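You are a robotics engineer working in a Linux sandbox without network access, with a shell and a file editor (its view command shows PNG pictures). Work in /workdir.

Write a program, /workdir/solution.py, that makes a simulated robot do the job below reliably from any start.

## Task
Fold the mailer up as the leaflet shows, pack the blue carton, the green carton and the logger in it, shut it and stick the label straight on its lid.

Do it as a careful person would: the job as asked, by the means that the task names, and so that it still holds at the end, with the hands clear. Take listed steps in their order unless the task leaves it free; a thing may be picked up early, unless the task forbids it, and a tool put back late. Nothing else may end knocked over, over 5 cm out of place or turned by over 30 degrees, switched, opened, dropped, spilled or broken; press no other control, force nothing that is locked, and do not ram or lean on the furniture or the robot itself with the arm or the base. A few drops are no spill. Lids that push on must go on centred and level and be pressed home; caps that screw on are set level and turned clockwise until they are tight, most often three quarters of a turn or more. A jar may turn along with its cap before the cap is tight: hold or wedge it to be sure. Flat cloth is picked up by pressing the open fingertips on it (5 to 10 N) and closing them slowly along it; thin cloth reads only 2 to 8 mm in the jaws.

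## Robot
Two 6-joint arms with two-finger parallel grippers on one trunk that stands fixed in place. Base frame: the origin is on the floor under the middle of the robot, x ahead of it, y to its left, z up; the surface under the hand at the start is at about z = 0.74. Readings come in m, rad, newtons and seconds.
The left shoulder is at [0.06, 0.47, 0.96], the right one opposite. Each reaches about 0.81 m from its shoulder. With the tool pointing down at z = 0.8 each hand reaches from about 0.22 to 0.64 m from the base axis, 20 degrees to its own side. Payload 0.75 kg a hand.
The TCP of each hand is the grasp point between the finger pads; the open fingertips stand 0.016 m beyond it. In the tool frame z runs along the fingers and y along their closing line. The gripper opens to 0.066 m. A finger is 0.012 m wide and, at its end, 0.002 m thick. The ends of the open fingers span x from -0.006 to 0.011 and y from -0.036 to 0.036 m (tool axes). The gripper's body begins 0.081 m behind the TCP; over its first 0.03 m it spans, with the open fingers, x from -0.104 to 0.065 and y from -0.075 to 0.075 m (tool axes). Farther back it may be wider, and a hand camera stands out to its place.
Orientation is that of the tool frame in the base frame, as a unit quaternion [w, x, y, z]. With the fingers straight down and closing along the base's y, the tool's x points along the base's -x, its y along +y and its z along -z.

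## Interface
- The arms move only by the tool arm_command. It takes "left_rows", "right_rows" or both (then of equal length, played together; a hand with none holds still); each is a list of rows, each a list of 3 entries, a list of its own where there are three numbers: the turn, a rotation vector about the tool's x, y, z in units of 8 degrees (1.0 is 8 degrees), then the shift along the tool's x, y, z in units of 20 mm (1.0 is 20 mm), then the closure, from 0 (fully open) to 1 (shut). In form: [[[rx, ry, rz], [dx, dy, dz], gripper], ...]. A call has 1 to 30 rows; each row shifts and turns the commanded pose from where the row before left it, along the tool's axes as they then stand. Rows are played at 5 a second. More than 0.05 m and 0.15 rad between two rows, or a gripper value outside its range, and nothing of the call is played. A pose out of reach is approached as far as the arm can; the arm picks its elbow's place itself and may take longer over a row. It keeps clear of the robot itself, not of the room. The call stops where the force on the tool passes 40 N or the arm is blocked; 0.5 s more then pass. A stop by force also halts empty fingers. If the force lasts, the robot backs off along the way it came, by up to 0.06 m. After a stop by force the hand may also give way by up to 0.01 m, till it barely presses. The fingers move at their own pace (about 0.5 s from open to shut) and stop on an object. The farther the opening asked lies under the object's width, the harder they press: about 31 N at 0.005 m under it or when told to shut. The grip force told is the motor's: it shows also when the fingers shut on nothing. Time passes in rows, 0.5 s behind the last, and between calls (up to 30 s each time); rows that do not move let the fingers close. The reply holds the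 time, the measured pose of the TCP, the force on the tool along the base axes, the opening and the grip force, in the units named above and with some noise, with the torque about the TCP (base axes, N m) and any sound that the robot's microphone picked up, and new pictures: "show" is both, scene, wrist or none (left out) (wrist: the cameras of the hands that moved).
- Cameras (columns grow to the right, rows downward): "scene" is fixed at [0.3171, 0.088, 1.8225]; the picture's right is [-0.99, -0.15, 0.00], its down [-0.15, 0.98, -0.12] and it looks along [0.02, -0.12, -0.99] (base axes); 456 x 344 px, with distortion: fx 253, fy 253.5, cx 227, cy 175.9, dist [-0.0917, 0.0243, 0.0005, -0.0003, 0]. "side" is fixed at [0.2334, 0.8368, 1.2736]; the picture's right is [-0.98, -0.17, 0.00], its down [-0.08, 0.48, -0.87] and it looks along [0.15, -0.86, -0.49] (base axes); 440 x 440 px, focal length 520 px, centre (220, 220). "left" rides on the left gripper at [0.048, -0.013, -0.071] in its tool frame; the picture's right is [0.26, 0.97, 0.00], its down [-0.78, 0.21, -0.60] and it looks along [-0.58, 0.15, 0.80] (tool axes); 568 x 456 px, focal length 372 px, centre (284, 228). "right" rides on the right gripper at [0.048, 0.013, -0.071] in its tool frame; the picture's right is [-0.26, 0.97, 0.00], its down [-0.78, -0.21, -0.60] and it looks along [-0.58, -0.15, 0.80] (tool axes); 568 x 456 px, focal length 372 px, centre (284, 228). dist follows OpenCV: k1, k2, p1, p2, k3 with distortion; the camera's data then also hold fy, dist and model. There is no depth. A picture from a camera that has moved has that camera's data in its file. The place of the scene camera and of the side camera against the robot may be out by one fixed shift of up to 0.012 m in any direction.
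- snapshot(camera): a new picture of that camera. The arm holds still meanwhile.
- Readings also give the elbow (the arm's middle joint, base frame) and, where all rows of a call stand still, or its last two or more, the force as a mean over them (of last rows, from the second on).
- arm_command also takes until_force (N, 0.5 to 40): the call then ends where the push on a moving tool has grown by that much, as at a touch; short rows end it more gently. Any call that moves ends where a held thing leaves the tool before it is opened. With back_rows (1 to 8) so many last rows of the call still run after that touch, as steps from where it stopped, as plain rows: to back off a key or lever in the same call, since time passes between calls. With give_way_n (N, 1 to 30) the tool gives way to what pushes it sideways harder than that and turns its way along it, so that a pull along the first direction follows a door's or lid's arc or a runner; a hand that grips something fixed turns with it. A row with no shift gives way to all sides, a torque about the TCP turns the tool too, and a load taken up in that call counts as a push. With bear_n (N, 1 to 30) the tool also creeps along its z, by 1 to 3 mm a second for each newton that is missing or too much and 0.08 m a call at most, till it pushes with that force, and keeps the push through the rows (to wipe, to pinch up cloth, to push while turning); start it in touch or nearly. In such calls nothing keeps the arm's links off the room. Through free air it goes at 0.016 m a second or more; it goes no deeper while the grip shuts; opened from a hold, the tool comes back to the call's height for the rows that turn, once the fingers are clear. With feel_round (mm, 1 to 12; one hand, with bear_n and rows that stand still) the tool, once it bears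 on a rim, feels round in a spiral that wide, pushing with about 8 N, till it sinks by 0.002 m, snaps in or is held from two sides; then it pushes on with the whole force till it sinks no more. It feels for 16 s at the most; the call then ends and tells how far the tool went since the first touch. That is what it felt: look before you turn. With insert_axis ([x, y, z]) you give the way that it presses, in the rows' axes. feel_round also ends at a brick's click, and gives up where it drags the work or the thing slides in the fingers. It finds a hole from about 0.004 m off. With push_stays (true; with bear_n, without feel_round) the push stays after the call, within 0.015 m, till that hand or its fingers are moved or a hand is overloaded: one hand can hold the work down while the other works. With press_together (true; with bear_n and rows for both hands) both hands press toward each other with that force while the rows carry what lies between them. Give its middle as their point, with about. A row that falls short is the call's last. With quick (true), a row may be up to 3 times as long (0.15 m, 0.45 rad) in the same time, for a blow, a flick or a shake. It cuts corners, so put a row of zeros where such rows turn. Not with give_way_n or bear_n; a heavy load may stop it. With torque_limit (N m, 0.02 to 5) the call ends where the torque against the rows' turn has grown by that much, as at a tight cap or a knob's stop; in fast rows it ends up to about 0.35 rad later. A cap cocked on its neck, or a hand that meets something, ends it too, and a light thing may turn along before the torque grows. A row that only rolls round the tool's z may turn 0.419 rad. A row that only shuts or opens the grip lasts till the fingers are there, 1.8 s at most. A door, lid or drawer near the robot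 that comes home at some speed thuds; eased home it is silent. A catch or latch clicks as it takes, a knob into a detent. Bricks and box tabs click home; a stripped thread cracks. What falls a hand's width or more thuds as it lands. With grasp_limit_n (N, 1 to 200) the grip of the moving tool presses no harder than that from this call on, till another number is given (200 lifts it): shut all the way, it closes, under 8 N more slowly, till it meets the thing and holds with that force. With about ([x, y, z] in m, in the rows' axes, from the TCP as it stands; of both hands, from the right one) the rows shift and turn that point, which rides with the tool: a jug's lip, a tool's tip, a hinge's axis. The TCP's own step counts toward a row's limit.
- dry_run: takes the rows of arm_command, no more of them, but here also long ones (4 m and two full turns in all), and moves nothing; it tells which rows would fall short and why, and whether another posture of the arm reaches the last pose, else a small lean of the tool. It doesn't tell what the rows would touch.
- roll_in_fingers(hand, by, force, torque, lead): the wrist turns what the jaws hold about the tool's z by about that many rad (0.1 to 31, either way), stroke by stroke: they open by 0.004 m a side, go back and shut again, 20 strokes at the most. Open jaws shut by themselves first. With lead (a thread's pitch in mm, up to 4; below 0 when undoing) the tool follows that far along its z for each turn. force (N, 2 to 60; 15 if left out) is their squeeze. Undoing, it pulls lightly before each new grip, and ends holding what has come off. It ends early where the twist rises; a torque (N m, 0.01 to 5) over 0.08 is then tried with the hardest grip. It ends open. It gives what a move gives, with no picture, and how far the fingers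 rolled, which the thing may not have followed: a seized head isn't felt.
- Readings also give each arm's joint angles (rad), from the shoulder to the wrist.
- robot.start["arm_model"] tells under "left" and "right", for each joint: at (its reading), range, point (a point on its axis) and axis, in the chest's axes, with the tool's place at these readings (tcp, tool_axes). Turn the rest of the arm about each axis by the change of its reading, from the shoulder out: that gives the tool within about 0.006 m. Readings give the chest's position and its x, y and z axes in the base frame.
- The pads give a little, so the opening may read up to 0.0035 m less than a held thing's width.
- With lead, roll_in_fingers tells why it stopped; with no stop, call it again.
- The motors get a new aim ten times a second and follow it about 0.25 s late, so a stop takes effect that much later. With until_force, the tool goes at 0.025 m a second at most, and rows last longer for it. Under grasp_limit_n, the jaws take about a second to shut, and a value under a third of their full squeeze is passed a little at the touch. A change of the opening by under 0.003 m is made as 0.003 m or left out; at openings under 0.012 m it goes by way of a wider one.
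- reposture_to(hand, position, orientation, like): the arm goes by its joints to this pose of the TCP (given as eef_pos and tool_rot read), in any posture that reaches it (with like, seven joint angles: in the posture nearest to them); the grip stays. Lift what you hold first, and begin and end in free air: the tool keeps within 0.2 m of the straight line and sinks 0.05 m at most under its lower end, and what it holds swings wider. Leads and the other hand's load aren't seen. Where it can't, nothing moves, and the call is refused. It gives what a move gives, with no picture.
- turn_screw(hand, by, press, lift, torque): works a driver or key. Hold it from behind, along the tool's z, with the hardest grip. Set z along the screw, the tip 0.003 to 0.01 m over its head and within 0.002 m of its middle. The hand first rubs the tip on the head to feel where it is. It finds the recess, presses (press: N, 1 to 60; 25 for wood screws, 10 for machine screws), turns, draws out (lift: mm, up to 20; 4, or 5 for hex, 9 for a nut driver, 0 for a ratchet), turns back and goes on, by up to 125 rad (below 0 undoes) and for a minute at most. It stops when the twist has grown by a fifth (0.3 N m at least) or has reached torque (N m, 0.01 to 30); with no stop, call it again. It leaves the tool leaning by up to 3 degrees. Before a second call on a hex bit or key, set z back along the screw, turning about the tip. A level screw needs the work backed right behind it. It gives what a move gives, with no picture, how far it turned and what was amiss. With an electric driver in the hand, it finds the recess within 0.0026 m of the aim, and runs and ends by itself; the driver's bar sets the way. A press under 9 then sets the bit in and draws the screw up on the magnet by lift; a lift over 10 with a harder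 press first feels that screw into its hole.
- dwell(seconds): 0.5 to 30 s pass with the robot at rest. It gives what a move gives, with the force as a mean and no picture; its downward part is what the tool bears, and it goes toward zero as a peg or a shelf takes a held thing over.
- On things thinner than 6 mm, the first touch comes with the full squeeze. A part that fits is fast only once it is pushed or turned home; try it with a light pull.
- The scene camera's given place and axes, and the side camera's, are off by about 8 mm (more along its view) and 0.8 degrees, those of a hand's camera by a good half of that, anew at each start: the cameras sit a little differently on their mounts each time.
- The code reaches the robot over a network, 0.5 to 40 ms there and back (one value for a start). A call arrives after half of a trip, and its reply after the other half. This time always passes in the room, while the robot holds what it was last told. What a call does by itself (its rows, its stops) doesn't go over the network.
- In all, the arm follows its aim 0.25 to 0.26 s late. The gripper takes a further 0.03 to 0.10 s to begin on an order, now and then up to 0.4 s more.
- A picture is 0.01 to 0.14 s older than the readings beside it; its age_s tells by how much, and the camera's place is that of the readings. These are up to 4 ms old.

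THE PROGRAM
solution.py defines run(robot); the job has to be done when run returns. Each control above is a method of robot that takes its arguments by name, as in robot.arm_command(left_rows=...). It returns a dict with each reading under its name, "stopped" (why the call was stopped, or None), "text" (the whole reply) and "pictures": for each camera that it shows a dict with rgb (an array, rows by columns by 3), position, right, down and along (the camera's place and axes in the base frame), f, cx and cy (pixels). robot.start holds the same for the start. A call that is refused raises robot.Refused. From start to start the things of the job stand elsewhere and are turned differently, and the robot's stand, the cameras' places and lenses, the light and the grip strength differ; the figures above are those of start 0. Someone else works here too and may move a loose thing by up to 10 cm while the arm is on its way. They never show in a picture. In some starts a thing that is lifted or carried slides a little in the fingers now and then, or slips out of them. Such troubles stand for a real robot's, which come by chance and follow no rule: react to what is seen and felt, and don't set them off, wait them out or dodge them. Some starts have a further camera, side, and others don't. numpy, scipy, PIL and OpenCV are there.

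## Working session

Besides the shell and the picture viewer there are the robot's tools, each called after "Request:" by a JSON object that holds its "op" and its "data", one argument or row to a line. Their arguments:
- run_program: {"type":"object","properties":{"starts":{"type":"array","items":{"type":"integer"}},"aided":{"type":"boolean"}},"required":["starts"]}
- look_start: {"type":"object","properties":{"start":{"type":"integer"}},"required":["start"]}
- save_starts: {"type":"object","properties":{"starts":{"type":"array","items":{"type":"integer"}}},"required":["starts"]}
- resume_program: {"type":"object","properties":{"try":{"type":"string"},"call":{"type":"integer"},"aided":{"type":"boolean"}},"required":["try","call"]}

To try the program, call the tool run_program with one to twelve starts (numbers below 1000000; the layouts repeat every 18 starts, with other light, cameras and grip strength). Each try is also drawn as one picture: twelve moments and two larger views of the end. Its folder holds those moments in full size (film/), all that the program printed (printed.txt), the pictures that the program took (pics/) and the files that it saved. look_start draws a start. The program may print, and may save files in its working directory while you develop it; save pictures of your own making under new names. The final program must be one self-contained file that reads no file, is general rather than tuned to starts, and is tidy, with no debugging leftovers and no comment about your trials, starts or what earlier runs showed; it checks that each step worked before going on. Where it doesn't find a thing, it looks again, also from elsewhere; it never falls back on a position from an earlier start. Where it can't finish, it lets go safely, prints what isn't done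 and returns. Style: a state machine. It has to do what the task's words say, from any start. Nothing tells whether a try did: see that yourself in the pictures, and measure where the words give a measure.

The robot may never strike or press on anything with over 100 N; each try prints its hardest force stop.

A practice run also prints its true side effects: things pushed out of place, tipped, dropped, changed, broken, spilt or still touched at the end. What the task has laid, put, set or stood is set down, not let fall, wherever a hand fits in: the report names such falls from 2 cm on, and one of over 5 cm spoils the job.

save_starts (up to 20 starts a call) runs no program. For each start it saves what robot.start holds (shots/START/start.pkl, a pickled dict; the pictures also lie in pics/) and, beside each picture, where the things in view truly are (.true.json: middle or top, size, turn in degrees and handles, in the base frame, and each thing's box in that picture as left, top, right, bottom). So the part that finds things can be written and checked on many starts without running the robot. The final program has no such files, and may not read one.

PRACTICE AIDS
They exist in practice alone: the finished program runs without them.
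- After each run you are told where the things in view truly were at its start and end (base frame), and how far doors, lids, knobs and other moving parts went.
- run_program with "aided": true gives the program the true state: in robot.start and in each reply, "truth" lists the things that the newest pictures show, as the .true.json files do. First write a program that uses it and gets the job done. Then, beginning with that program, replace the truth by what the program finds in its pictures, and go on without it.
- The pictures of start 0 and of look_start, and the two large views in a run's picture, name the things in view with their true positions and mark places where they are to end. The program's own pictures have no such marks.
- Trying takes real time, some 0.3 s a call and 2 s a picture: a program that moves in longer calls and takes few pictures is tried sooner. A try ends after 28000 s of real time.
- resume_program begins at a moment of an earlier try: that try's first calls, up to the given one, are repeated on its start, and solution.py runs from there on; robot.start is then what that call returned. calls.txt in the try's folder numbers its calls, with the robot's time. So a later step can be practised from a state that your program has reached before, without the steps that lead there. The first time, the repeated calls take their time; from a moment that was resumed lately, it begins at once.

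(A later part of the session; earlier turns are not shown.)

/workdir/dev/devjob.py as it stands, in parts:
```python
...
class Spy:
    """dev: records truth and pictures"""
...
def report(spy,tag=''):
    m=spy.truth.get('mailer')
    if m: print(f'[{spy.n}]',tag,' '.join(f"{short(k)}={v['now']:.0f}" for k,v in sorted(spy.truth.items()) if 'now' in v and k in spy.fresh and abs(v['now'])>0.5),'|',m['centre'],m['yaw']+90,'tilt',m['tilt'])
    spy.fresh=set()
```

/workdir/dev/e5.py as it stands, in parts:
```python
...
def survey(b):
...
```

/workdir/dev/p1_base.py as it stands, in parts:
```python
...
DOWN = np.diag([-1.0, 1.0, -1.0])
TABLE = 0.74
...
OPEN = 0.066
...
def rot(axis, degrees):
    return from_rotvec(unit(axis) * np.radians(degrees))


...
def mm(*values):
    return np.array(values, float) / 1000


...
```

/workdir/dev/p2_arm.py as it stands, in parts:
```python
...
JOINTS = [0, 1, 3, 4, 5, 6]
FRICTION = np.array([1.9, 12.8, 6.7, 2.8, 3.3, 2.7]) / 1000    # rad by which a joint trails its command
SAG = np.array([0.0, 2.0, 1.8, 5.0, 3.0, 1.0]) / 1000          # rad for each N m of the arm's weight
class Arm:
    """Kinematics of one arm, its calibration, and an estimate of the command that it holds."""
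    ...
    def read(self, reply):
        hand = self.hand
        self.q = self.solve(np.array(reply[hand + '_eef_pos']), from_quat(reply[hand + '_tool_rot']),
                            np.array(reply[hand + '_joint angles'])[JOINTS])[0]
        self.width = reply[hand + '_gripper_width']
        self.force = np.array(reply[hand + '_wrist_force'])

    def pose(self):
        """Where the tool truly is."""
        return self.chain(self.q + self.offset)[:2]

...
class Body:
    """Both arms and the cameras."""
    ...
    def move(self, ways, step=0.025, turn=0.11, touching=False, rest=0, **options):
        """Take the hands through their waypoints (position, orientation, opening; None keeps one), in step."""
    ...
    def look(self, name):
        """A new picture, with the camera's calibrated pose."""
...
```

Request:
{"op": "run_program", "data": {
  "starts": [17],
  "aided": true
}}

```text
start 17: the program ran to its end; ended at 59 s after 45 calls; force stops 0; side effects: none; picture: runs/007_start17/film.png
truly, at the start (base frame, m): mailer middle [0.34, 0.048, 0.741], turned -90.0 degrees; blue carton middle [0.439, 0.474, 0.763], turned -26.0 degrees; mailer inside top [0.344, 0.048, 0.743], turned -90.0 degrees; green carton middle [0.406, 0.407, 0.758], turned -26.0 degrees; logger middle [0.374, 0.342, 0.757], turned -26.0 degrees; label middle [0.359, -0.316, 0.815], turned -83.0 degrees; mailer front wall middle [0.258, 0.048, 0.741], turned to -0.0 degrees (shut 90.0, open 0.0); mailer right front ear middle [0.26, -0.068, 0.741], turned to -0.0 degrees (shut 90.0, open 0.0); mailer right outer wall middle [0.34, -0.075, 0.741], turned to -0.0 degrees (shut 90.0, open 0.0); mailer right wall top middle [0.34, -0.106, 0.741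], turned to 0.0 degrees (shut 90.0, open 0.0); mailer back wall middle [0.421, 0.049, 0.741], turned to -0.0 degrees (shut 90.0, open 0.0); mailer right inner wall middle [0.34, -0.136, 0.741], turned to 0.0 degrees (shut 90.0, open 0.0); mailer right back ear middle [0.42, -0.067, 0.741], turned to 0.0 degrees (shut 90.0, open 0.0); mailer left front ear middle [0.259, 0.164, 0.741], turned to -0.0 degrees (shut 90.0, open 0.0); mailer left outer wall middle [0.339, 0.172, 0.741], turned to -0.0 degrees (shut 90.0, open 0.0); mailer left wall top middle [0.339, 0.203, 0.741], turned to 0.0 degrees (shut 90.0, open 0.0)
truly, at the end (base frame, m): mailer middle [0.34, 0.048, 0.741], turned -90.0 degrees; blue carton middle [0.439, 0.474, 0.763], turned -26.0 degrees; mailer inside top [0.344, 0.048, 0.743], turned -90.0 degrees; green carton middle [0.406, 0.407, 0.758], turned -26.0 degrees; logger middle [0.374, 0.342, 0.757], turned -26.0 degrees; label middle [0.359, -0.316, 0.815], turned -83.0 degrees; label feeder middle [0.397, -0.311, 0.777], turned -83.0 degrees; sample board middle [0.406, 0.407, 0.744], turned -26.0 degrees; mailer left inner wall middle [0.339, 0.233, 0.741], turned to 0.0 degrees (shut 90.0, open 0.0); mailer left wall top middle [0.339, 0.203, 0.741], turned to 0.0 degrees (shut 90.0, open 0.0); mailer left front ear middle [0.259, 0.164, 0.741], turned to -0.0 degrees (shut 90.0, open 0.0); mailer left outer wall middle [0.339, 0.172, 0.741], turned to -0.0 degrees (shut 90.0, open 0.0); mailer right inner wall middle [0.34, -0.136, 0.741], turned to 0.0 degrees (shut 90.0, open 0.0); mailer left back ear middle [0.419, 0.165, 0.741], turned to 0.0 degrees (shut 90.0, open 0.0); mailer right wall top middle [0.34, -0.106, 0.741],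 turned to 0.0 degrees (shut 90.0, open 0.0); mailer right front ear middle [0.26, -0.068, 0.741], turned to -0.0 degrees (shut 90.0, open 0.0)
truly, parts that move: mailer front wall turns from 90 (shut) to 0 (open) degrees: -0 at the start, -0 to -0 on the way, -0 at the end; mailer right front ear turns from 90 (shut) to 0 (open) degrees: -0 at the start, -0 to -0 on the way, -0 at the end; mailer right outer wall turns from 90 (shut) to 0 (open) degrees: -0 at the start, -0 to -0 on the way, -0 at the end; mailer right wall top turns from 90 (shut) to 0 (open) degrees: 0 at the start, 0 to 0 on the way, 0 at the end; mailer back wall turns from 90 (shut) to 0 (open) degrees: -0 at the start, -0 to -0 on the way, -0 at the end; mailer right inner wall turns from 90 (shut) to 0 (open) degrees: 0 at the start, 0 to 0 on the way, 0 at the end; mailer right back ear turns from 90 (shut) to 0 (open) degrees: 0 at the start, 0 to 0 on the way, 0 at the end; mailer left front ear turns from 90 (shut) to 0 (open) degrees: -0 at the start, -0 to -0 on the way, -0 at the end
coarse [332.  70.   0.] 0.9737264632900307
place [340.2  48.6  -0.3] 1.4050123691558838
left [ 2.2  0.5 -0.4 -4.5 -1.4  0.4] [ 47.7 -12.6 -64.9]
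right [-1.2  0.7 -0.4  2.   1.4  2.1] [ 39.3  15.2 -65.9]
[25]   | [0.34, 0.048, 0.741] 0.0 tilt 0
left [-1.   1.9 -2. ] seen [ 0.3  0.5 -0.1] [104]
left [ 1.2 -1.1  1.6]
left [-1.7 -0.3 -2.2] seen [ 0.2  0.7 -0.1] [106]
left [ 1.  -0.1 -0.5]
left [-0.4 -0.2 -0.4] seen [ 0.3  0.7 -0. ] [109]
left [ 0.3 -0.2  1.8]
right [-0.7 -1.5 -1.7] seen [-1.3  1.7  0.2] [100]
right [1.8 1.1 0.2]
right [ 0.2  0.3 -0.3] seen [-1.1  1.3  0.1] [100]
right [ 1.5 -0.4  0.7]
right [-0.4 -0.5 -0.2] seen [-1.5  0.1  0.2] [104]
right [-1.5  0.4  0. ]
```

```bash
cd /workdir; cat >> dev/devjob.py <<'EOF'
BASE_CALL=0; CKPT=None
def save_ck(b,state,tag=''):
    n=b.robot.n
    pickle.dump(dict(n=n,arms={h:a.__dict__ for h,a in b.arms.items()},fixed=b.fixed,state=state,truth=b.robot.truth),open(f'ck_{n}.pkl','wb')); print('CK',n,tag)
def load_ck(robot):
    import base64,zlib
    d=pickle.loads(zlib.decompress(base64.b64decode(CKPT))); spy=Spy(robot); spy.n=d['n']; spy.truth=d['truth']
    b=Body.__new__(Body); b.robot=spy; b.fixed=d['fixed']; b.reply=robot.start; b.arms={}
    for h,v in d['arms'].items(): a=Arm.__new__(Arm); a.__dict__.update(v); b.arms[h]=a
    return b,d['state']
EOF
cat > ck.sh <<'EOF'
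#!/bin/sh
# ck.sh runs/xxx N : embed checkpoint in solution.py
python3 -c "
import base64,zlib,sys
open('/workdir/solution.py','a').write('\nCKPT=%r\n'%base64.b64encode(zlib.compress(open('/workdir/$1/ck_$2.pkl','rb').read())).decode())"
EOF
chmod +x ck.sh
sed -i 's|FRICTION = np.array(\[1.9, 12.8, 6.7, 2.8, 3.3, 2.7\])|FRICTION = np.array([1.7, 12.0, 6.2, 2.5, 3.0, 2.5])|' dev/p2_arm.py
python3 - <<'EOF'
s=open('dev/e5.py').read(); open('dev/exp0.py','w').write(s[:s.index('def run')]+'''
class Ex:
    def __init__(s,b,place): s.b=b; s.place=np.array(place)
    @property
    def M(s): return rot(Z,s.place[2])
    def P(s,u,v,z): return np.array([*s.place[:2],TABLE])+s.M@mm(u,v,z)
    def W(s,pt,R,finger=0,w=0.):
        R=s.M@R; return s.P(*pt)-R@[0.0023,finger*(w/2+0.001),0.016],R,w
    def tip(s,h,finger=0):
        a=s.b.arms[h]; p,R=a.pose(); return 1000*s.M.T@(p+R@[0.0023,finger*(a.width/2+0.001),0.016]-s.P(0,0,0))
    def go(s,h,pts,R,finger=0,w=0.,say=False,**kw):
        ok=s.b.move({h:[s.W(p,R,finger,w) for p in pts]},**kw)
        if say: print('  ',s.b.robot.n,h[0],pts[-1],'->',s.tip(h,finger),'F',s.b.arms[h].force,s.b.arms[h].width)
        return ok
    def see(s,*cams,tag=''):
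        pics=[s.b.look(c) for c in cams]; report(s.b.robot,tag); return pics
    def sync(s):
        m=s.b.robot.truth['mailer']; s.place=np.array([*m['centre'][:2],m['yaw']+90.])
''')
EOF
cat > dev/e6.py <<'EOF'
def run(robot):
    spy=Spy(robot); b=Body(spy); place,pics=survey(b); e=Ex(b,place)
    save_ck(b,place)
    RL=rot(X,-15)@DOWN
    e.go('left',[(0,50,80),(0,50,12)],RL); e.go('left',[(0,50,-2)],RL,step=0.004,touching=True,say=True)
    save_ck(b,place,'held')
    R=rot(X,20)@DOWN; w=OPEN
    e.go('right',[(0,-216,120),(0,-216,10)],R,-1,w,say=True)
    e.go('right',[(0,-215,4)],R,-1,w,say=True,step=0.002)
    e.go('right',[(0,-215,-1)],R,-1,w,say=True,step=0.002,touching=True); e.see('right')
    for v,z in ((-208,0),(-202,0),(-201,3),(-200,6),(-199,10),(-195,15),(-185,20)):
        e.go('right',[(0,v,z)],R,-1,w,say=True,step=0.002,touching=True); e.see('right')
    e.see('side')
EOF
cat > mkx.sh <<'EOF'
#!/bin/sh
cd /workdir/dev; cat p1_base.py p2_arm.py p3_see.py devjob.py exp0.py "$@" > ../solution.py
EOF
chmod +x mkx.sh; ./mkx.sh e6.py
```

```text
(no output)
```

Request:
{"op": "run_program", "data": {
  "starts": [17],
  "aided": true
}}

```text
start 17: the program ran to its end; ended at 57 s after 46 calls; force stops 0; side effects: wj mailer is still touched; wj mailer right inner is still touched; picture: runs/008_start17/film.png
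truly, at the start (base frame, m): mailer middle [0.34, 0.048, 0.741], turned -90.0 degrees; blue carton middle [0.439, 0.474, 0.763], turned -26.0 degrees; mailer inside top [0.344, 0.048, 0.743], turned -90.0 degrees; green carton middle [0.406, 0.407, 0.758], turned -26.0 degrees; logger middle [0.374, 0.342, 0.757], turned -26.0 degrees; label middle [0.359, -0.316, 0.815], turned -83.0 degrees; mailer front wall middle [0.258, 0.048, 0.741], turned to -0.0 degrees (shut 90.0, open 0.0); mailer right front ear middle [0.26, -0.068, 0.741], turned to -0.0 degrees (shut 90.0, open 0.0); mailer right outer wall middle [0.34, -0.075, 0.741], turned to -0.0 degrees (shut 90.0, open 0.0); mailer right wall top middle [0.34, -0.106, 0.741], turned to 0.0 degrees (shut 90.0, open 0.0); mailer back wall middle [0.421, 0.049, 0.741], turned to -0.0 degrees (shut 90.0, open 0.0); mailer right inner wall middle [0.34, -0.136, 0.741], turned to 0.0 degrees (shut 90.0, open 0.0); mailer right back ear middle [0.42, -0.067, 0.741], turned to 0.0 degrees (shut 90.0, open 0.0); mailer left front ear middle [0.259, 0.164, 0.741], turned to -0.0 degrees (shut 90.0, open 0.0); mailer left outer wall middle [0.339, 0.172, 0.741], turned to -0.0 degrees (shut 90.0, open 0.0); mailer left wall top middle [0.339, 0.203, 0.741], turned to 0.0 degrees (shut 90.0, open 0.0)
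truly, at the end (base frame, m): mailer middle [0.348, 0.054, 0.741], turned -89.0 degrees; blue carton middle [0.439, 0.474, 0.763], turned -26.0 degrees; mailer inside top [0.352, 0.054, 0.743], turned -89.0 degrees; green carton middle [0.406, 0.407, 0.758], turned -26.0 degrees; logger middle [0.374, 0.342, 0.757], turned -26.0 degrees; label middle [0.359, -0.316, 0.815], turned -83.0 degrees; mailer right inner wall middle [0.353, -0.129, 0.751], turned to 8.7 degrees (shut 90.0, open 0.0); mailer right wall top middle [0.352, -0.1, 0.742], turned to 8.6 degrees (shut 90.0, open 0.0); mailer right outer wall middle [0.351, -0.07, 0.741], turned to -0.0 degrees (shut 90.0, open 0.0); mailer left outer wall middle [0.346, 0.177, 0.742], turned to 0.1 degrees (shut 90.0, open 0.0); mailer back wall middle [0.43, 0.056, 0.742], turned to 0.0 degrees (shut 90.0, open 0.0); mailer front wall middle [0.267, 0.052, 0.742], turned to 0.1 degrees (shut 90.0, open 0.0); mailer left back ear middle [0.426, 0.172, 0.742], turned to 0.0 degrees (shut 90.0, open 0.0); mailer left front ear middle [0.266, 0.168, 0.742], turned to 0.0 degrees (shut 90.0, open 0.0); mailer left wall top middle [0.345, 0.208, 0.742], turned to -0.0 degrees (shut 90.0, open 0.0); mailer right back ear middle [0.431, -0.06, 0.742], turned to 0.0 degrees (shut 90.0, open 0.0)
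truly, parts that move: mailer front wall turns from 90 (shut) to 0 (open) degrees: -0 at the start, -0 to 0.1 on the way, 0.1 at the end; mailer right front ear turns from 90 (shut) to 0 (open) degrees: -0 at the start, -0 to -0 on the way, 0 at the end; mailer right outer wall turns from 90 (shut) to 0 (open) degrees: -0 at the start, -0 to 2.7 on the way, -0 at the end; mailer right wall top turns from 90 (shut) to 0 (open) degrees: 0 at the start, 0 to 8.6 on the way, 8.6 at the end; mailer back wall turns from 90 (shut) to 0 (open) degrees: -0 at the start, -0 to -0 on the way, 0 at the end; mailer right inner wall turns from 90 (shut) to 0 (open) degrees: 0 at the start, 0 to 8.7 on the way, 8.7 at the end; mailer right back ear turns from 90 (shut) to 0 (open) degrees: 0 at the start, 0 to 0 on the way, 0 at the end; mailer left front ear turns from 90 (shut) to 0 (open) degrees: -0 at the start, -0 to -0 on the way, 0 at the end
coarse [332.  70.   0.] 0.9734345351043643
place [340.   48.8  -0.3] 1.5467569828033447
left [ 2.2  0.5 -0.4 -4.5 -1.4  0.4] [ 47.7 -12.5 -64.9]
right [-1.1  0.6 -0.4  1.9  1.4  2.2] [ 39.3  15.1 -65.9]
CK 25 
   27 l (0, 50, -2) -> [ 0.9 49.   1. ] F [-4.9  4.7 10. ] 0.0
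CK 27 held
   28 r (0, -216, 10) -> [  -0.4 -217.5    8.8] F [2.1 2.6 3. ] 0.066
   29 r (0, -215, 4) -> [   0.6 -215.3    2.6] F [-4.9 -4.3  3.4] 0.066
   30 r (0, -215, -1) -> [   0.7 -214.8   -1.1] F [2.1 1.1 5.3] 0.066
[31]   | [0.343, 0.045, 0.741] 0.0 tilt 0
   32 r (0, -208, 0) -> [   0.8 -213.9   -1.1] F [ -7.6 -11.2   6.2] 0.066
[33]   | [0.343, 0.045, 0.741] 0.0 tilt 0
   34 r (0, -202, 0) -> [   1.3 -213.4   -1.1] F [-10.4 -18.2  13.9] 0.066
[35]   | [0.343, 0.046, 0.741] 0.0 tilt 0
   36 r (0, -201, 3) -> [   3.2 -212.5   -0.4] F [-2.2 -7.7 -3.6] 0.066
[37]   | [0.344, 0.047, 0.741] 1.0 tilt 0
   38 r (0, -200, 6) -> [   3.3 -211.8    0.5] F [-1.3 -8.3 -5.9] 0.066
[39]  Router=1 | [0.345, 0.047, 0.741] 1.0 tilt 0
   40 r (0, -199, 10) -> [   3.6 -211.8    3.9] F [-1.4 -8.3 -7.2] 0.066
[41]  Router=2 Rtop=1 | [0.345, 0.047, 0.741] 1.0 tilt 0
   42 r (0, -195, 15) -> [   5.8 -209.8    9.1] F [-1.  -9.1 -5.9] 0.066
[43]  Rinner=2 Router=3 Rtop=2 | [0.346, 0.049, 0.741] 1.0 tilt 0
   44 r (0, -185, 20) -> [   9.8 -202.7   15.8] F [ -6.3 -16.3   3.3] 0.066
[45]  Rinner=9 Rtop=9 | [0.348, 0.054, 0.741] 1.0 tilt 0
[46]  Rinner=9 Rtop=9 | [0.348, 0.054, 0.741] 1.0 tilt 0
```

```bash
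cd /workdir; ls; ls dev runs; cat dev/p1_base.py dev/p2_arm.py
```

```text
ck.sh
dev
mk.sh
mkx.sh
pics
runs
shots
solution.py
start0
v
dev:
base.py
cal.py
cam.py
devjob.py
e1.py
e2.py
e3.py
e4.py
e5.py
e6.py
exp0.py
fit.py
model.py
mont.py
mot.py
p1_base.py
p2_arm.py
p3_see.py
t1.py
t10.py
t11.py
t2.py
t3.py
t4.py
t5.py
t6.py
t7.py
t8.py
t9.py
util.py

runs:
002_start0
003_start5
004_start0
005_start17
006_start17
006_start5
006_start7
007_start17
008_start17
import cv2
import numpy as np
from scipy.optimize import least_squares
from scipy.spatial.transform import Rotation

HANDS = ('left', 'right')
SIDE = {'left': 1, 'right': -1}
OTHER = {'left': 'right', 'right': 'left'}
X, Y, Z = np.eye(3)
DOWN = np.diag([-1.0, 1.0, -1.0])
TABLE = 0.74
CARD = 0.0028
OPEN = 0.066


class Trouble(Exception):
    """A step did not work and cannot be mended."""


# ---------------------------------------------------------------- geometry

def unit(v):
    v = np.asarray(v, float)
    return v / np.linalg.norm(v)


def from_rotvec(v):
    return cv2.Rodrigues(np.asarray(v, float))[0]


def to_rotvec(R):
    return Rotation.from_matrix(R).as_rotvec()


def from_quat(q):
    return Rotation.from_quat([q[1], q[2], q[3], q[0]]).as_matrix()


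def rot(axis, degrees):
    return from_rotvec(unit(axis) * np.radians(degrees))


def frame(z, y):
    """Tool orientation with the fingers along z and the closing line as near to y as it can be."""
    z = unit(z)
    y = unit(np.asarray(y, float) - z * np.dot(y, z))
    return np.column_stack([np.cross(y, z), y, z])


def wrap(degrees, period=360.0):
    return (degrees + period / 2) % period - period / 2


def mm(*values):
    return np.array(values, float) / 1000


# ---------------------------------------------------------------- the blank

def make_blank():
    """Each panel's parent, a point and the axis of its crease, and its outline on the flat blank.

    The mailer's frame has u toward the lid, v to the left and its origin under the middle of the floor.
    """
    def mirrored(half):
        return half + [(u, -v) for u, v in reversed(half)]

    panels = {
        'floor': (None, (0, 0), (0, 1), mirrored([(-54, 95.8), (54, 95.8)])),
        'front': ('floor', (-54, 0), (0, 1),
                  mirrored([(-54, 92.4), (-108.8, 92.4), (-108.8, 12), (-101, 8.5), (-98, 3)])),
        'back': ('floor', (54, 0), (0, -1), mirrored([(54, 92.4), (108.9, 92.4)])),
        'lid': ('back', (108.9, 0), (0, -1), mirrored([(108.9, 84.4), (214.3, 84.4)])),
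        'tuck': ('lid', (214.3, 0), (0, -1),
                 mirrored([(214.3, 80), (240, 80), (249, 78), (256, 73), (261, 66), (263, 58)]))}
    ear = [(56.8, 92.4), (56.8, 138), (61, 142), (91, 142), (105.3, 118), (107, 92.4)]
    wing = [(112, 84.4), (114, 93), (121, 104), (137, 119), (156.5, 130), (191, 130), (207, 84.4)]
    inner = [(51, 157.4), (48.5, 210.6), (38, 210.6), (36.5, 213.4), (20, 213.4), (18.5, 210.6)]
    for side, s in SIDE.items():
        for name, parent, v, outline in (
                ('back ear', 'back', 92.4, ear),
                ('front ear', 'front', 92.4, [(-u, v) for u, v in ear]),
                ('wing', 'lid', 84.4, wing),
                ('outer', 'floor', 95.8, [(-55, 95.8), (55, 95.8), (55, 150.8), (-55, 150.8)]),
                ('top', side + ' outer', 150.8, [(-51, 150.8), (51, 150.8), (51, 157.4), (-51, 157.4)]),
                ('inner', side + ' top', 157.4, inner + [(-u, v) for u, v in reversed(inner)])):
            panels[side + ' ' + name] = (parent, (0, s * v), (s, 0), [(u, s * v) for u, v in outline])
    half = CARD * 500
    return {name: (parent, mm(*point, half), np.array([*axis, 0.0]), np.array([mm(u, v, half) for u, v in outline]))
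            for name, (parent, point, axis, outline) in panels.items()}


BLANK = make_blank()


def panel_poses(angles):
    """Turn and shift that take each panel from the flat blank to its place, for crease angles in degrees."""
    poses = {'floor': (np.eye(3), np.zeros(3))}
    for name, (parent, point, axis, _) in BLANK.items():
        if parent:
            R, t = poses[parent]
            fold = from_rotvec(axis * np.radians(angles.get(name, 0.0)))
            poses[name] = (R @ fold, t + R @ (point - fold @ point))
    return poses


def outline_samples(outline, step=0.005):
    """Points along an outline, and its counter-clockwise direction at each."""
    ahead = np.roll(outline, -1, 0)
    sense = np.sign(np.cross(outline, ahead)[:, 2].sum())
    points, directions = [], []
    for a, b in zip(outline, ahead):
        count = max(1, round(np.linalg.norm(b - a) / step))
        points += [a + (b - a) * (i + 0.5) / count for i in range(count)]
        directions += [unit(b - a) * sense] * count
    return np.array(points), np.array(directions)


SAMPLES = {name: outline_samples(panel[3]) for name, panel in BLANK.items()}


# ---------------------------------------------------------------- the arms

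JOINTS = [0, 1, 3, 4, 5, 6]
FRICTION = np.array([1.7, 12.0, 6.2, 2.5, 3.0, 2.5]) / 1000    # rad by which a joint trails its command
SAG = np.array([0.0, 2.0, 1.8, 5.0, 3.0, 1.0]) / 1000          # rad for each N m of the arm's weight


class Arm:
    """Kinematics of one arm, its calibration, and an estimate of the command that it holds."""

    def __init__(self, start, hand):
        model, chest = start['arm_model'][hand], np.array(start['chest position'])
        self.hand = hand
        self.at = np.array(model['at'])[JOINTS]
        self.range = np.array(model['range'])[JOINTS]
        self.points = np.array(model['point'])[JOINTS] + chest
        self.axes = np.array([unit(model['axis'][i]) for i in JOINTS])
        self.tcp = np.array(model['tcp']) + chest
        self.tool = Rotation.from_matrix(np.array(model['tool_axes']).T).as_matrix()
        self.offset = np.zeros(6)
        along = unit([-0.578, SIDE[hand] * 0.153, 0.8016])
        right = unit(np.cross(along, Z))
        self.mount = (np.column_stack([right, np.cross(along, right), along]), mm(48, -SIDE[hand] * 12.7, -72))
        self.read(start)
        self.command = self.q + self.sag(self.q)
        self.aim = self.q.copy()
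        self.opening = self.width

    def chain(self, q):
        R, t, points, axes = np.eye(3), np.zeros(3), [], []
        for point, axis, angle in zip(self.points, self.axes, q - self.at):
            points.append(R @ point + t)
            axes.append(R @ axis)
            turn = from_rotvec(axis * angle)
            t = t + R @ (point - turn @ point)
            R = R @ turn
        return R @ self.tcp + t, R @ self.tool, np.array(points), np.array(axes)

    def solve(self, p, R, q):
        """Joint angles near q that give the pose, and by how much they miss it."""
        for _ in range(60):
            p0, R0, points, axes = self.chain(q)
            error = np.r_[p - p0, 0.2 * to_rotvec(R @ R0.T)]
            if np.linalg.norm(error) < 2e-5:
                break
            J = np.vstack([np.cross(axes, p0 - points).T, 0.2 * axes.T])
            step = J.T @ np.linalg.solve(J @ J.T + 1e-5 * np.eye(6), error)
            q = np.clip(q + step * min(1.0, 0.3 / np.abs(step).max()), self.range[:, 0], self.range[:, 1])
        return q, np.linalg.norm(error)

    def sag(self, q):
        p, R, points, axes = self.chain(q)
        weights = ((1, 7.8, (points[1] + 2 * points[2]) / 3), (2, 7.4, (points[2] + points[4]) / 2),
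                   (5, 8.8, 0.6 * points[4] + 0.4 * p - 0.01 * R[:, 0]))
        return SAG * sum(w * np.cross(axes, c - points)[:, 2] * (np.arange(6) <= last) for last, w, c in weights)

    def read(self, reply):
        hand = self.hand
        self.q = self.solve(np.array(reply[hand + '_eef_pos']), from_quat(reply[hand + '_tool_rot']),
                            np.array(reply[hand + '_joint angles'])[JOINTS])[0]
        self.width = reply[hand + '_gripper_width']
        self.force = np.array(reply[hand + '_wrist_force'])

    def pose(self):
        """Where the tool truly is."""
        return self.chain(self.q + self.offset)[:2]

    def aimed(self):
        """Where the tool was last sent."""
        return self.chain(self.aim + self.offset)[:2]

    def camera(self):
        p, R = self.pose()
        return R @ self.mount[0], p + R @ self.mount[1]

    def settle(self, before):
        """After a move through free air, the joints' friction tells where the command must lie."""
        sag = self.sag(self.q)
        lag = np.clip(self.command - sag - self.q, -FRICTION, FRICTION)
        sliding = (np.abs(self.q - before) > 0.002) & (np.abs(self.lag) > 0.9 * FRICTION)
        self.command = self.q + sag + np.where(sliding, 0.3 * lag + 0.7 * self.lag, lag)
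        self.aim = self.q.copy()

    def rows(self, poses):
        """Rows that take the true tool through the poses, led ahead by the joints' friction and sag."""
        q, rows = self.aim, []
        self.lag = np.clip(self.command - self.sag(q) - q, -FRICTION, FRICTION)
        p0, R0 = self.chain(self.command)[:2]
        plan = []
        for p, R, opening in poses:
            goal, miss = self.solve(p, R, q + self.offset)
            if miss > 0.002:
                raise Trouble(f'the {self.hand} hand cannot reach {np.round(p, 3)}')
            goal = goal - self.offset
            self.lag = np.clip(self.lag + (goal - q) * FRICTION / 0.0008, -FRICTION, FRICTION)
            q = goal
            command = q + self.lag + self.sag(q)
            p1, R1 = self.chain(command)[:2]
            rows.append([(to_rotvec(R0.T @ R1) / np.radians(8)).tolist(), (R0.T @ (p1 - p0) / 0.02).tolist(),
                         float(np.clip(1 - opening / OPEN, 0, 1))])
            plan.append((q, command))
            p0, R0 = p1, R1
        return rows, plan


class Body:
    """Both arms and the cameras."""

    def __init__(self, robot):
        self.robot = robot
        self.arms = {hand: Arm(robot.start, hand) for hand in HANDS}
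        self.fixed = {name: camera_pose(picture) for name, picture in robot.start['pictures'].items()
                      if name not in HANDS}
        self.reply = robot.start

    def take(self, reply):
        self.reply = reply
        for arm in self.arms.values():
            arm.read(reply)

    def move(self, ways, step=0.025, turn=0.11, touching=False, rest=0, **options):
        """Take the hands through their waypoints (position, orientation, opening; None keeps one), in step."""
        poses = {hand: [] for hand in ways}
        now = {hand: (*self.arms[hand].aimed(), self.arms[hand].opening) for hand in ways}
        for k in range(max(len(way) for way in ways.values())):
            goal = {hand: [a if b is None else b for a, b in zip(now[hand], way[min(k, len(way) - 1)])]
                    for hand, way in ways.items()}
            turns = {hand: to_rotvec(goal[hand][1] @ now[hand][1].T) for hand in ways}
            count = max(1, *(int(np.ceil(max(np.linalg.norm(goal[hand][0] - now[hand][0]) / step,
                                             np.linalg.norm(turns[hand]) / turn) - 0.1)) for hand in ways))
            for hand in ways:
                (p0, R0, w0), (p1, _, w1) = now[hand], goal[hand]
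                poses[hand] += [(p0 + (p1 - p0) * f, from_rotvec(turns[hand] * f) @ R0, w0 + (w1 - w0) * f)
                                for f in np.arange(1, count + 1) / count]
            now = goal
        plans = {hand: self.arms[hand].rows(poses[hand] + poses[hand][-1:] * rest) for hand in ways}
        total = len(next(iter(plans.values()))[0])
        for first in range(0, total, 30):
            last = min(first + 30, total)
            before = {hand: self.arms[hand].q for hand in ways}
            self.take(self.robot.arm_command(**{hand + '_rows': plans[hand][0][first:last] for hand in ways},
                                             show='none', **options))
            cut = self.reply['stopped'] or 'out of reach' in self.reply['text']
            for hand in ways:
                arm = self.arms[hand]
                arm.aim, arm.command = plans[hand][1][last - 1]
                arm.opening = now[hand][2]
                if cut:
                    arm.aim, arm.command = arm.q.copy(), arm.q + arm.sag(arm.q)
                elif not touching and last == total:
                    arm.settle(before[hand])
            if cut:
                return False
        return True

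    def look(self, name):
        """A new picture, with the camera's calibrated pose."""
        picture = prepare(self.robot.snapshot(camera=name)['pictures'][name])
        picture['name'] = name
        if name in HANDS:
            picture['q'] = self.arms[name].q
        picture['pose'] = self.arms[name].camera() if name in HANDS else self.fixed[name]
        return picture
```

```bash
cd /workdir; cat dev/p3_see.py
```

```text
# ---------------------------------------------------------------- seeing

def camera_pose(picture):
    return np.column_stack([picture['right'], picture['down'], picture['along']]), np.array(picture['position'], float)


def project(picture, pose, points):
    """Pixels of points, for a camera whose axes and place are given in the points' frame."""
    local = (points - pose[1]) @ pose[0]
    depth = np.maximum(local[..., 2], 0.01)
    x, y = local[..., 0] / depth, local[..., 1] / depth
    if 'dist' in picture:
        k1, k2, p1, p2, k3 = picture['dist']
        r = np.minimum(x * x + y * y, 2.0)
        x, y = x * k + 2 * p1 * x * y + p2 * (r + 2 * x * x), y * k + p1 * (r + 2 * y * y) + 2 * p2 * x * y
    return np.stack([picture['f'] * x + picture['cx'], picture.get('fy', picture['f']) * y + picture['cy']], -1) - 0.5


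def sample(image, pixels, outside=None):
    shape = pixels.shape[:-1]
    grid = pixels.reshape(-1, shape[-1], 2).astype(np.float32)
    border = dict(borderMode=cv2.BORDER_REPLICATE) if outside is None else dict(borderValue=outside)
    return cv2.remap(image, grid[..., 0], grid[..., 1], cv2.INTER_LINEAR, **border).reshape(*shape, *image.shape[2:])


def prepare(picture):
    """Add the smoothed colours and the masks of the card and of the table top."""
    smooth = cv2.GaussianBlur(picture['rgb'].astype(np.float32), (0, 0), 0.8)
    r, g, b = cv2.split(smooth)
    greenish = (g - r) / (g + r + 8)
    card = (greenish > 0.14) & (b > 0.5 * g) & (b < 1.15 * g)
    table = (g > 70) & (g > 0.93 * r) & (greenish < 0.14) & (b < 0.85 * g)
    return dict(picture, smooth=smooth, red=r, card=card.astype(np.float32), table=table.astype(np.float32))


def seen_from(place, pose):
    """A camera's pose in the frame of a thing that lies on the table at place = (x, y, yaw)."""
    R = rot(Z, place[2])
    return R.T @ pose[0], R.T @ (pose[1] - [place[0], place[1], TABLE])


def nudged(pose, shift, degrees):
    return from_rotvec(np.radians(degrees)) @ pose[0], pose[1] + shift


def silhouette(picture, pose, angles, names):
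    """Outline points of the named panels that should show against the background, with pixels and normals."""
    poses = panel_poses(angles)
    height, width = picture['red'].shape
    mask = np.zeros((height, width), np.uint8)
    for name, (R, t) in poses.items():
        outline = BLANK[name][3] @ R.T + t
        if ((outline - pose[1]) @ pose[0][:, 2]).min() > 0.012:
            cv2.fillPoly(mask, [np.round(project(picture, pose, outline) * 8).astype(np.int32)], 1, shift=3)
    found, pixels, normals = [], [], []
    for name in names:
        R, t = poses[name]
        flat, direction = SAMPLES[name]
        points = flat @ R.T + t
        pixel = project(picture, pose, points)
        along, outward, upward = (project(picture, pose, points + 1e-4 * d @ R.T) - pixel
                                  for d in (direction, np.cross(direction, Z), Z))
        normal = along[:, ::-1] * [-1, 1] / (np.linalg.norm(along, axis=1, keepdims=True) + 1e-12)
        normal *= np.sign((normal * outward).sum(1, keepdims=True))
        flat = flat + Z * CARD / 2 * np.sign((normal * upward).sum(1, keepdims=True))
        pixel = project(picture, pose, flat @ R.T + t)
        keep = (pixel > 3).all(1) & (pixel < [width - 4, height - 4]).all(1)
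        keep &= (points - pose[1]) @ pose[0][:, 2] > 0.03
        keep &= sample(mask, pixel[:, None] + normal[:, None] * np.array([[2.5], [5], [9]])).max(1) == 0
        found.append((name, flat[keep]))
        pixels.append(pixel[keep])
        normals.append(normal[keep])
    return found, np.vstack(pixels), np.vstack(normals)


def find_edges(picture, pixels, normals, reach):
    """Distance along each normal to the step from card to table, and whether there is one."""
    offsets = np.arange(-reach - 8, reach + 8.1, 0.5)
    lines = pixels[:, None] + normals[:, None] * offsets[:, None]
    red, card, table = (sample(picture[key], lines) for key in ('red', 'card', 'table'))
    k = np.arange(16, len(offsets) - 16)
    rise = (red[:, k + 2] - red[:, k - 2]) / (red[:, k + 2] + red[:, k - 2] + 200)
    inside = np.maximum.reduce([card[:, k - 6], card[:, k - 11], card[:, k - 16]]) > 0.5
    score = rise * (inside & (table[:, k + 6] > 0.5) & (rise > 0.03)) * (1 - 0.5 * (offsets[k] / (reach + 1)) ** 2)
    i, j = np.arange(len(pixels)), np.clip(score.argmax(1), 1, len(k) - 2)
    a, b, c = rise[i, j - 1], rise[i, j], rise[i, j + 1]
    return offsets[k][j] + 0.5 * np.clip(0.5 * (a - c) / np.minimum(a - 2 * b + c, -1e-6), -1, 1), score[i, j] > 0


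def fit_outline(pictures, model, size, reaches, names=tuple(BLANK), extra=None, x=None):
    """Fit the mailer's outline to the pictures.

    model(x) gives the cameras' poses in the mailer's frame and the crease angles; x is in units of its
    own expected spread. Returns x, its covariance and the number of matching edge points in each picture.
    """
    x = np.zeros(size) if x is None else x
    for reach in reaches:
        poses, angles = model(x)
        matches = []
        for picture, pose in zip(pictures, poses):
            found, pixels, normals = silhouette(picture, pose, angles, names)
            shift, good = find_edges(picture, pixels, normals, reach) if len(pixels) else (np.zeros(0), np.zeros(0, bool))
            matches.append((found, (pixels + normals * shift[:, None])[good], normals[good], good))

        def misfit(x):
            poses, angles = model(x)
            panels = panel_poses(angles)
            out = []
            for picture, pose, (found, targets, normals, good) in zip(pictures, poses, matches):
                points = np.vstack([flat @ panels[name][0].T + panels[name][1] for name, flat in found])[good]
                out.append(((project(picture, pose, points) - targets) * normals).sum(1))
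            return np.concatenate(out + ([extra(x)] if extra else []))

        r = misfit(x)
        J = np.stack([(misfit(x + 1e-3 * e) - r) / 1e-3 for e in np.eye(size)], 1)
        step = np.zeros(size)
        for scale in (reach, reach / 2, reach / 3, reach / 4):
            weight = 1 / (1 + ((r + J @ step) / scale) ** 2) ** 2 / max(2.0, reach / 2) ** 2
            H = J.T @ (J * weight[:, None]) + np.eye(size)
            step = -np.linalg.solve(H, J.T @ (weight * r) + x)
        x = x + step
    parts = np.split(np.abs(r + J @ step) < 1.5, np.cumsum([len(match[1]) for match in matches]))
    return x, np.linalg.inv(H), [int(part.sum()) for part in parts[:len(pictures)]]


def find_flat_blank(picture):
    """Place of the flat blank in a picture from above, and the share of it that shows."""
    step = 0.004
    xs, ys = np.arange(-0.1, 0.8, step), np.arange(-0.55, 0.55, step)
    pixels = project(picture, picture['pose'], np.stack(np.meshgrid(xs, ys, [TABLE + CARD], indexing='ij'), -1)[:, :, 0])
    evidence = sample(picture['card'] - picture['table'], pixels, 0)
    best = (-np.inf, None, 0)
    for yaw in range(-60, 61, 3):
        shape = np.zeros((141, 141), np.uint8)
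        for panel in BLANK.values():
            cv2.fillPoly(shape, [np.round(((panel[3] @ rot(Z, yaw).T)[:, 1::-1] / step + 70) * 8).astype(np.int32)], 1, shift=3)
        score = cv2.matchTemplate(evidence, (2.0 * shape - cv2.dilate(shape, np.ones((11, 11)))).astype(np.float32), cv2.TM_CCORR)
        i, j = np.unravel_index(score.argmax(), score.shape)
        if score[i, j] > best[0]:
            best = (score[i, j], np.array([xs[i + 70], ys[j + 70], yaw]), (evidence[i:i + 141, j:j + 141][shape > 0] > 0).mean())
    return best[1], best[2]


def align_camera(picture, place):
    """Pose of an uncalibrated camera in the frame of the flat blank, and the number of edge points that match."""
    pose = seen_from(place, picture['pose'])
    found, _, normals = silhouette(picture, pose, {}, tuple(BLANK))
    if len(normals) < 20:
        return pose, 0
    points = np.vstack([flat for _, flat in found])
    turns = np.stack(np.meshgrid(*[np.arange(-6, 6.1, 1.0)] * 2, np.arange(-6, 6.1, 2.0)), -1).reshape(-1, 3) @ pose[0].T
    pixels = np.array([project(picture, nudged(pose, 0, turn), points) for turn in turns])
    evidence = picture['card'] - picture['table']
    score = sum(sample(evidence, pixels - d * normals, 0) - sample(evidence, pixels + d * normals, 0) for d in (4, 9))
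    pose = nudged(pose, 0, turns[score.sum(1).argmax()])
    x, _, counts = fit_outline([picture], lambda x: ([nudged(pose, x[:3] * 0.015, x[3:] * 3)], {}), 6, (20, 14, 9, 5, 3))
    return nudged(pose, x[:3] * 0.015, x[3:] * 3), counts[0]


def fingertip_outline():
    points, directions = [], []
    for s in (-1, 1):
        a, b, c, d = np.array([mm(7.5, 34, 16), mm(-2.9, 34, 16), mm(-13.5, 36.9, -14), mm(13.2, 49.6, -14)]) * [1, s, 1]
        for start, end, count in ((d, a + mm(0, s * 1.2, 0), 14), (a, b, 8), (b, c, 14)):
            points.append(start + (end - start) * np.linspace(0.12, 0.88, count)[:, None])
            directions.append(np.tile((end - start) * s, (count, 1)))
    return np.vstack(points), np.vstack(directions)


def find_fingertips(arm, pictures):
    """The open fingers stay dark in all pictures: their outline tells how the camera sits on the hand."""
    picture = pictures[0]
    bright = np.max([p['smooth'][..., 1] for p in pictures], 0)
    R, p = arm.mount
    points, directions = fingertip_outline()

    def outline(shift):
        pixels = project(picture, (R, p + shift), points)
        along = project(picture, (R, p + shift), points + 1e-3 * directions) - pixels
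        return pixels, along[:, ::-1] * [-1, 1] / np.linalg.norm(along, axis=1, keepdims=True)

    shifts = np.stack(np.meshgrid(*[np.arange(-0.0165, 0.017, 0.0015)] * 3), -1).reshape(-1, 3)
    pixels, normals = project(picture, (R, p), points - shifts[:, None]), outline(0)[1]
    level = np.log(bright + 30)
    shift = shifts[np.clip(sample(level, pixels + 4 * normals) - sample(level, pixels - 4 * normals), -0.4, 0.4).mean(1).argmax()]
    for reach in (10, 6, 3):
        pixels, normals = outline(shift)
        offsets = np.arange(-reach, reach + 0.1, 0.25)
        lines = pixels[:, None] + normals[:, None] * offsets[:, None]
        rise = sample(bright, lines + normals[:, None]) - sample(bright, lines - normals[:, None])
        targets, normals = pixels + normals * offsets[rise.argmax(1)][:, None], normals * (rise.max(1, keepdims=True) > 10)
        shift = least_squares(lambda s: ((outline(s)[0] - targets) * normals).sum(1), shift, loss='soft_l1', x_scale=0.001).x
    return shift, lambda mount: ((project(picture, mount, points) - targets) * normals).sum(1)


def calibrate(body, pictures, place):
    """Joint offsets, camera mounts and the blank's place, from pictures of the flat blank."""
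    aligned = [(picture, *align_camera(picture, place)) for picture in pictures]
    aligned = [(picture, pose) for picture, pose, count in aligned if count > 60]
    if any(sum(picture['name'] == hand for picture, _ in aligned) < 3 for hand in HANDS):
        return None
    tips = {hand: find_fingertips(body.arms[hand], [p for p in pictures if p['name'] == hand]) for hand in HANDS}
    joint_spread = np.radians([1.2, 0.6, 0.6, 2.5, 1.5, 2.0])

    def unpack(x):
        arms = {}
        for hand, part in zip(HANDS, (x[3:15], x[15:27])):
            arms[hand] = (part[:6] * joint_spread, nudged(body.arms[hand].mount, part[6:9] * 0.006, part[9:] * 0.4))
        return place + x[:3] * [0.02, 0.02, 3], arms

    def misfit(x):
        where, arms = unpack(x)
        out = [x] + [tips[hand][1](arms[hand][1]) / 2 for hand in HANDS]
        for picture, seen in aligned:
            if picture['name'] in HANDS:
                offset, mount = arms[picture['name']]
                p, R = body.arms[picture['name']].chain(picture['q'] + offset)[:2]
                pose, spread = seen_from(where, (R @ mount[0], p + R @ mount[1])), (0.001, 0.001, 0.004)
            else:
                pose, spread = seen_from(where, picture['pose']), (0.01, 0.01, 0.02)
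            turn = seen[0] @ pose[0].T
            out += [(pose[1] - turn.T @ seen[1]) / spread[0] / 1.5, (pose[1] - seen[1]) / spread[1] / 1.5, to_rotvec(turn) / spread[2]]
        return np.concatenate(out)

    x = np.zeros(27)
    x[9:12], x[21:24] = (tips[hand][0] / 0.006 for hand in HANDS)
    x = least_squares(misfit, x, max_nfev=10).x
    where, arms = unpack(least_squares(misfit, x, loss='soft_l1', max_nfev=20).x)
    for hand in HANDS:
        body.arms[hand].offset, body.arms[hand].mount = arms[hand]
    for picture, _ in aligned:
        if picture['name'] not in HANDS:
            def model(x):
                return [seen_from(where, nudged(picture['pose'], x[:3] * 0.008, x[3:] * 0.8))], {}
            x = fit_outline([picture], model, 6, (10, 6, 4, 3, 3))[0]
            body.fixed[picture['name']] = nudged(picture['pose'], x[:3] * 0.008, x[3:] * 0.8)
    return where


def fit_mailer(pictures, place, angles, free=(), reaches=(14, 9, 5, 3, 3), names=tuple(BLANK), spread=(0.008, 0.008, 3), slack=10.0):
    """Refine the mailer's place and the free crease angles; also their spreads and the matching edge points."""
    count = len(free)

    def unpack(x):
        return place + x[:3] * spread, {**angles, **{name: angles.get(name, 0.0) + slack * d for name, d in zip(free, x[3:])}}

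    def model(x):
        where, folded = unpack(x)
        return [seen_from(where, nudged(picture['pose'], part[:3] * 0.001, part[3:] * (0.25 if picture['name'] in HANDS else 0.03)))
                for picture, part in zip(pictures, x[3 + count:].reshape(-1, 6))], folded

    x, covariance, counts = fit_outline(pictures, model, 3 + count + 6 * len(pictures), reaches, names)
    return (*unpack(x), dict(zip(free, slack * np.sqrt(np.diag(covariance)[3:]))), counts)
```

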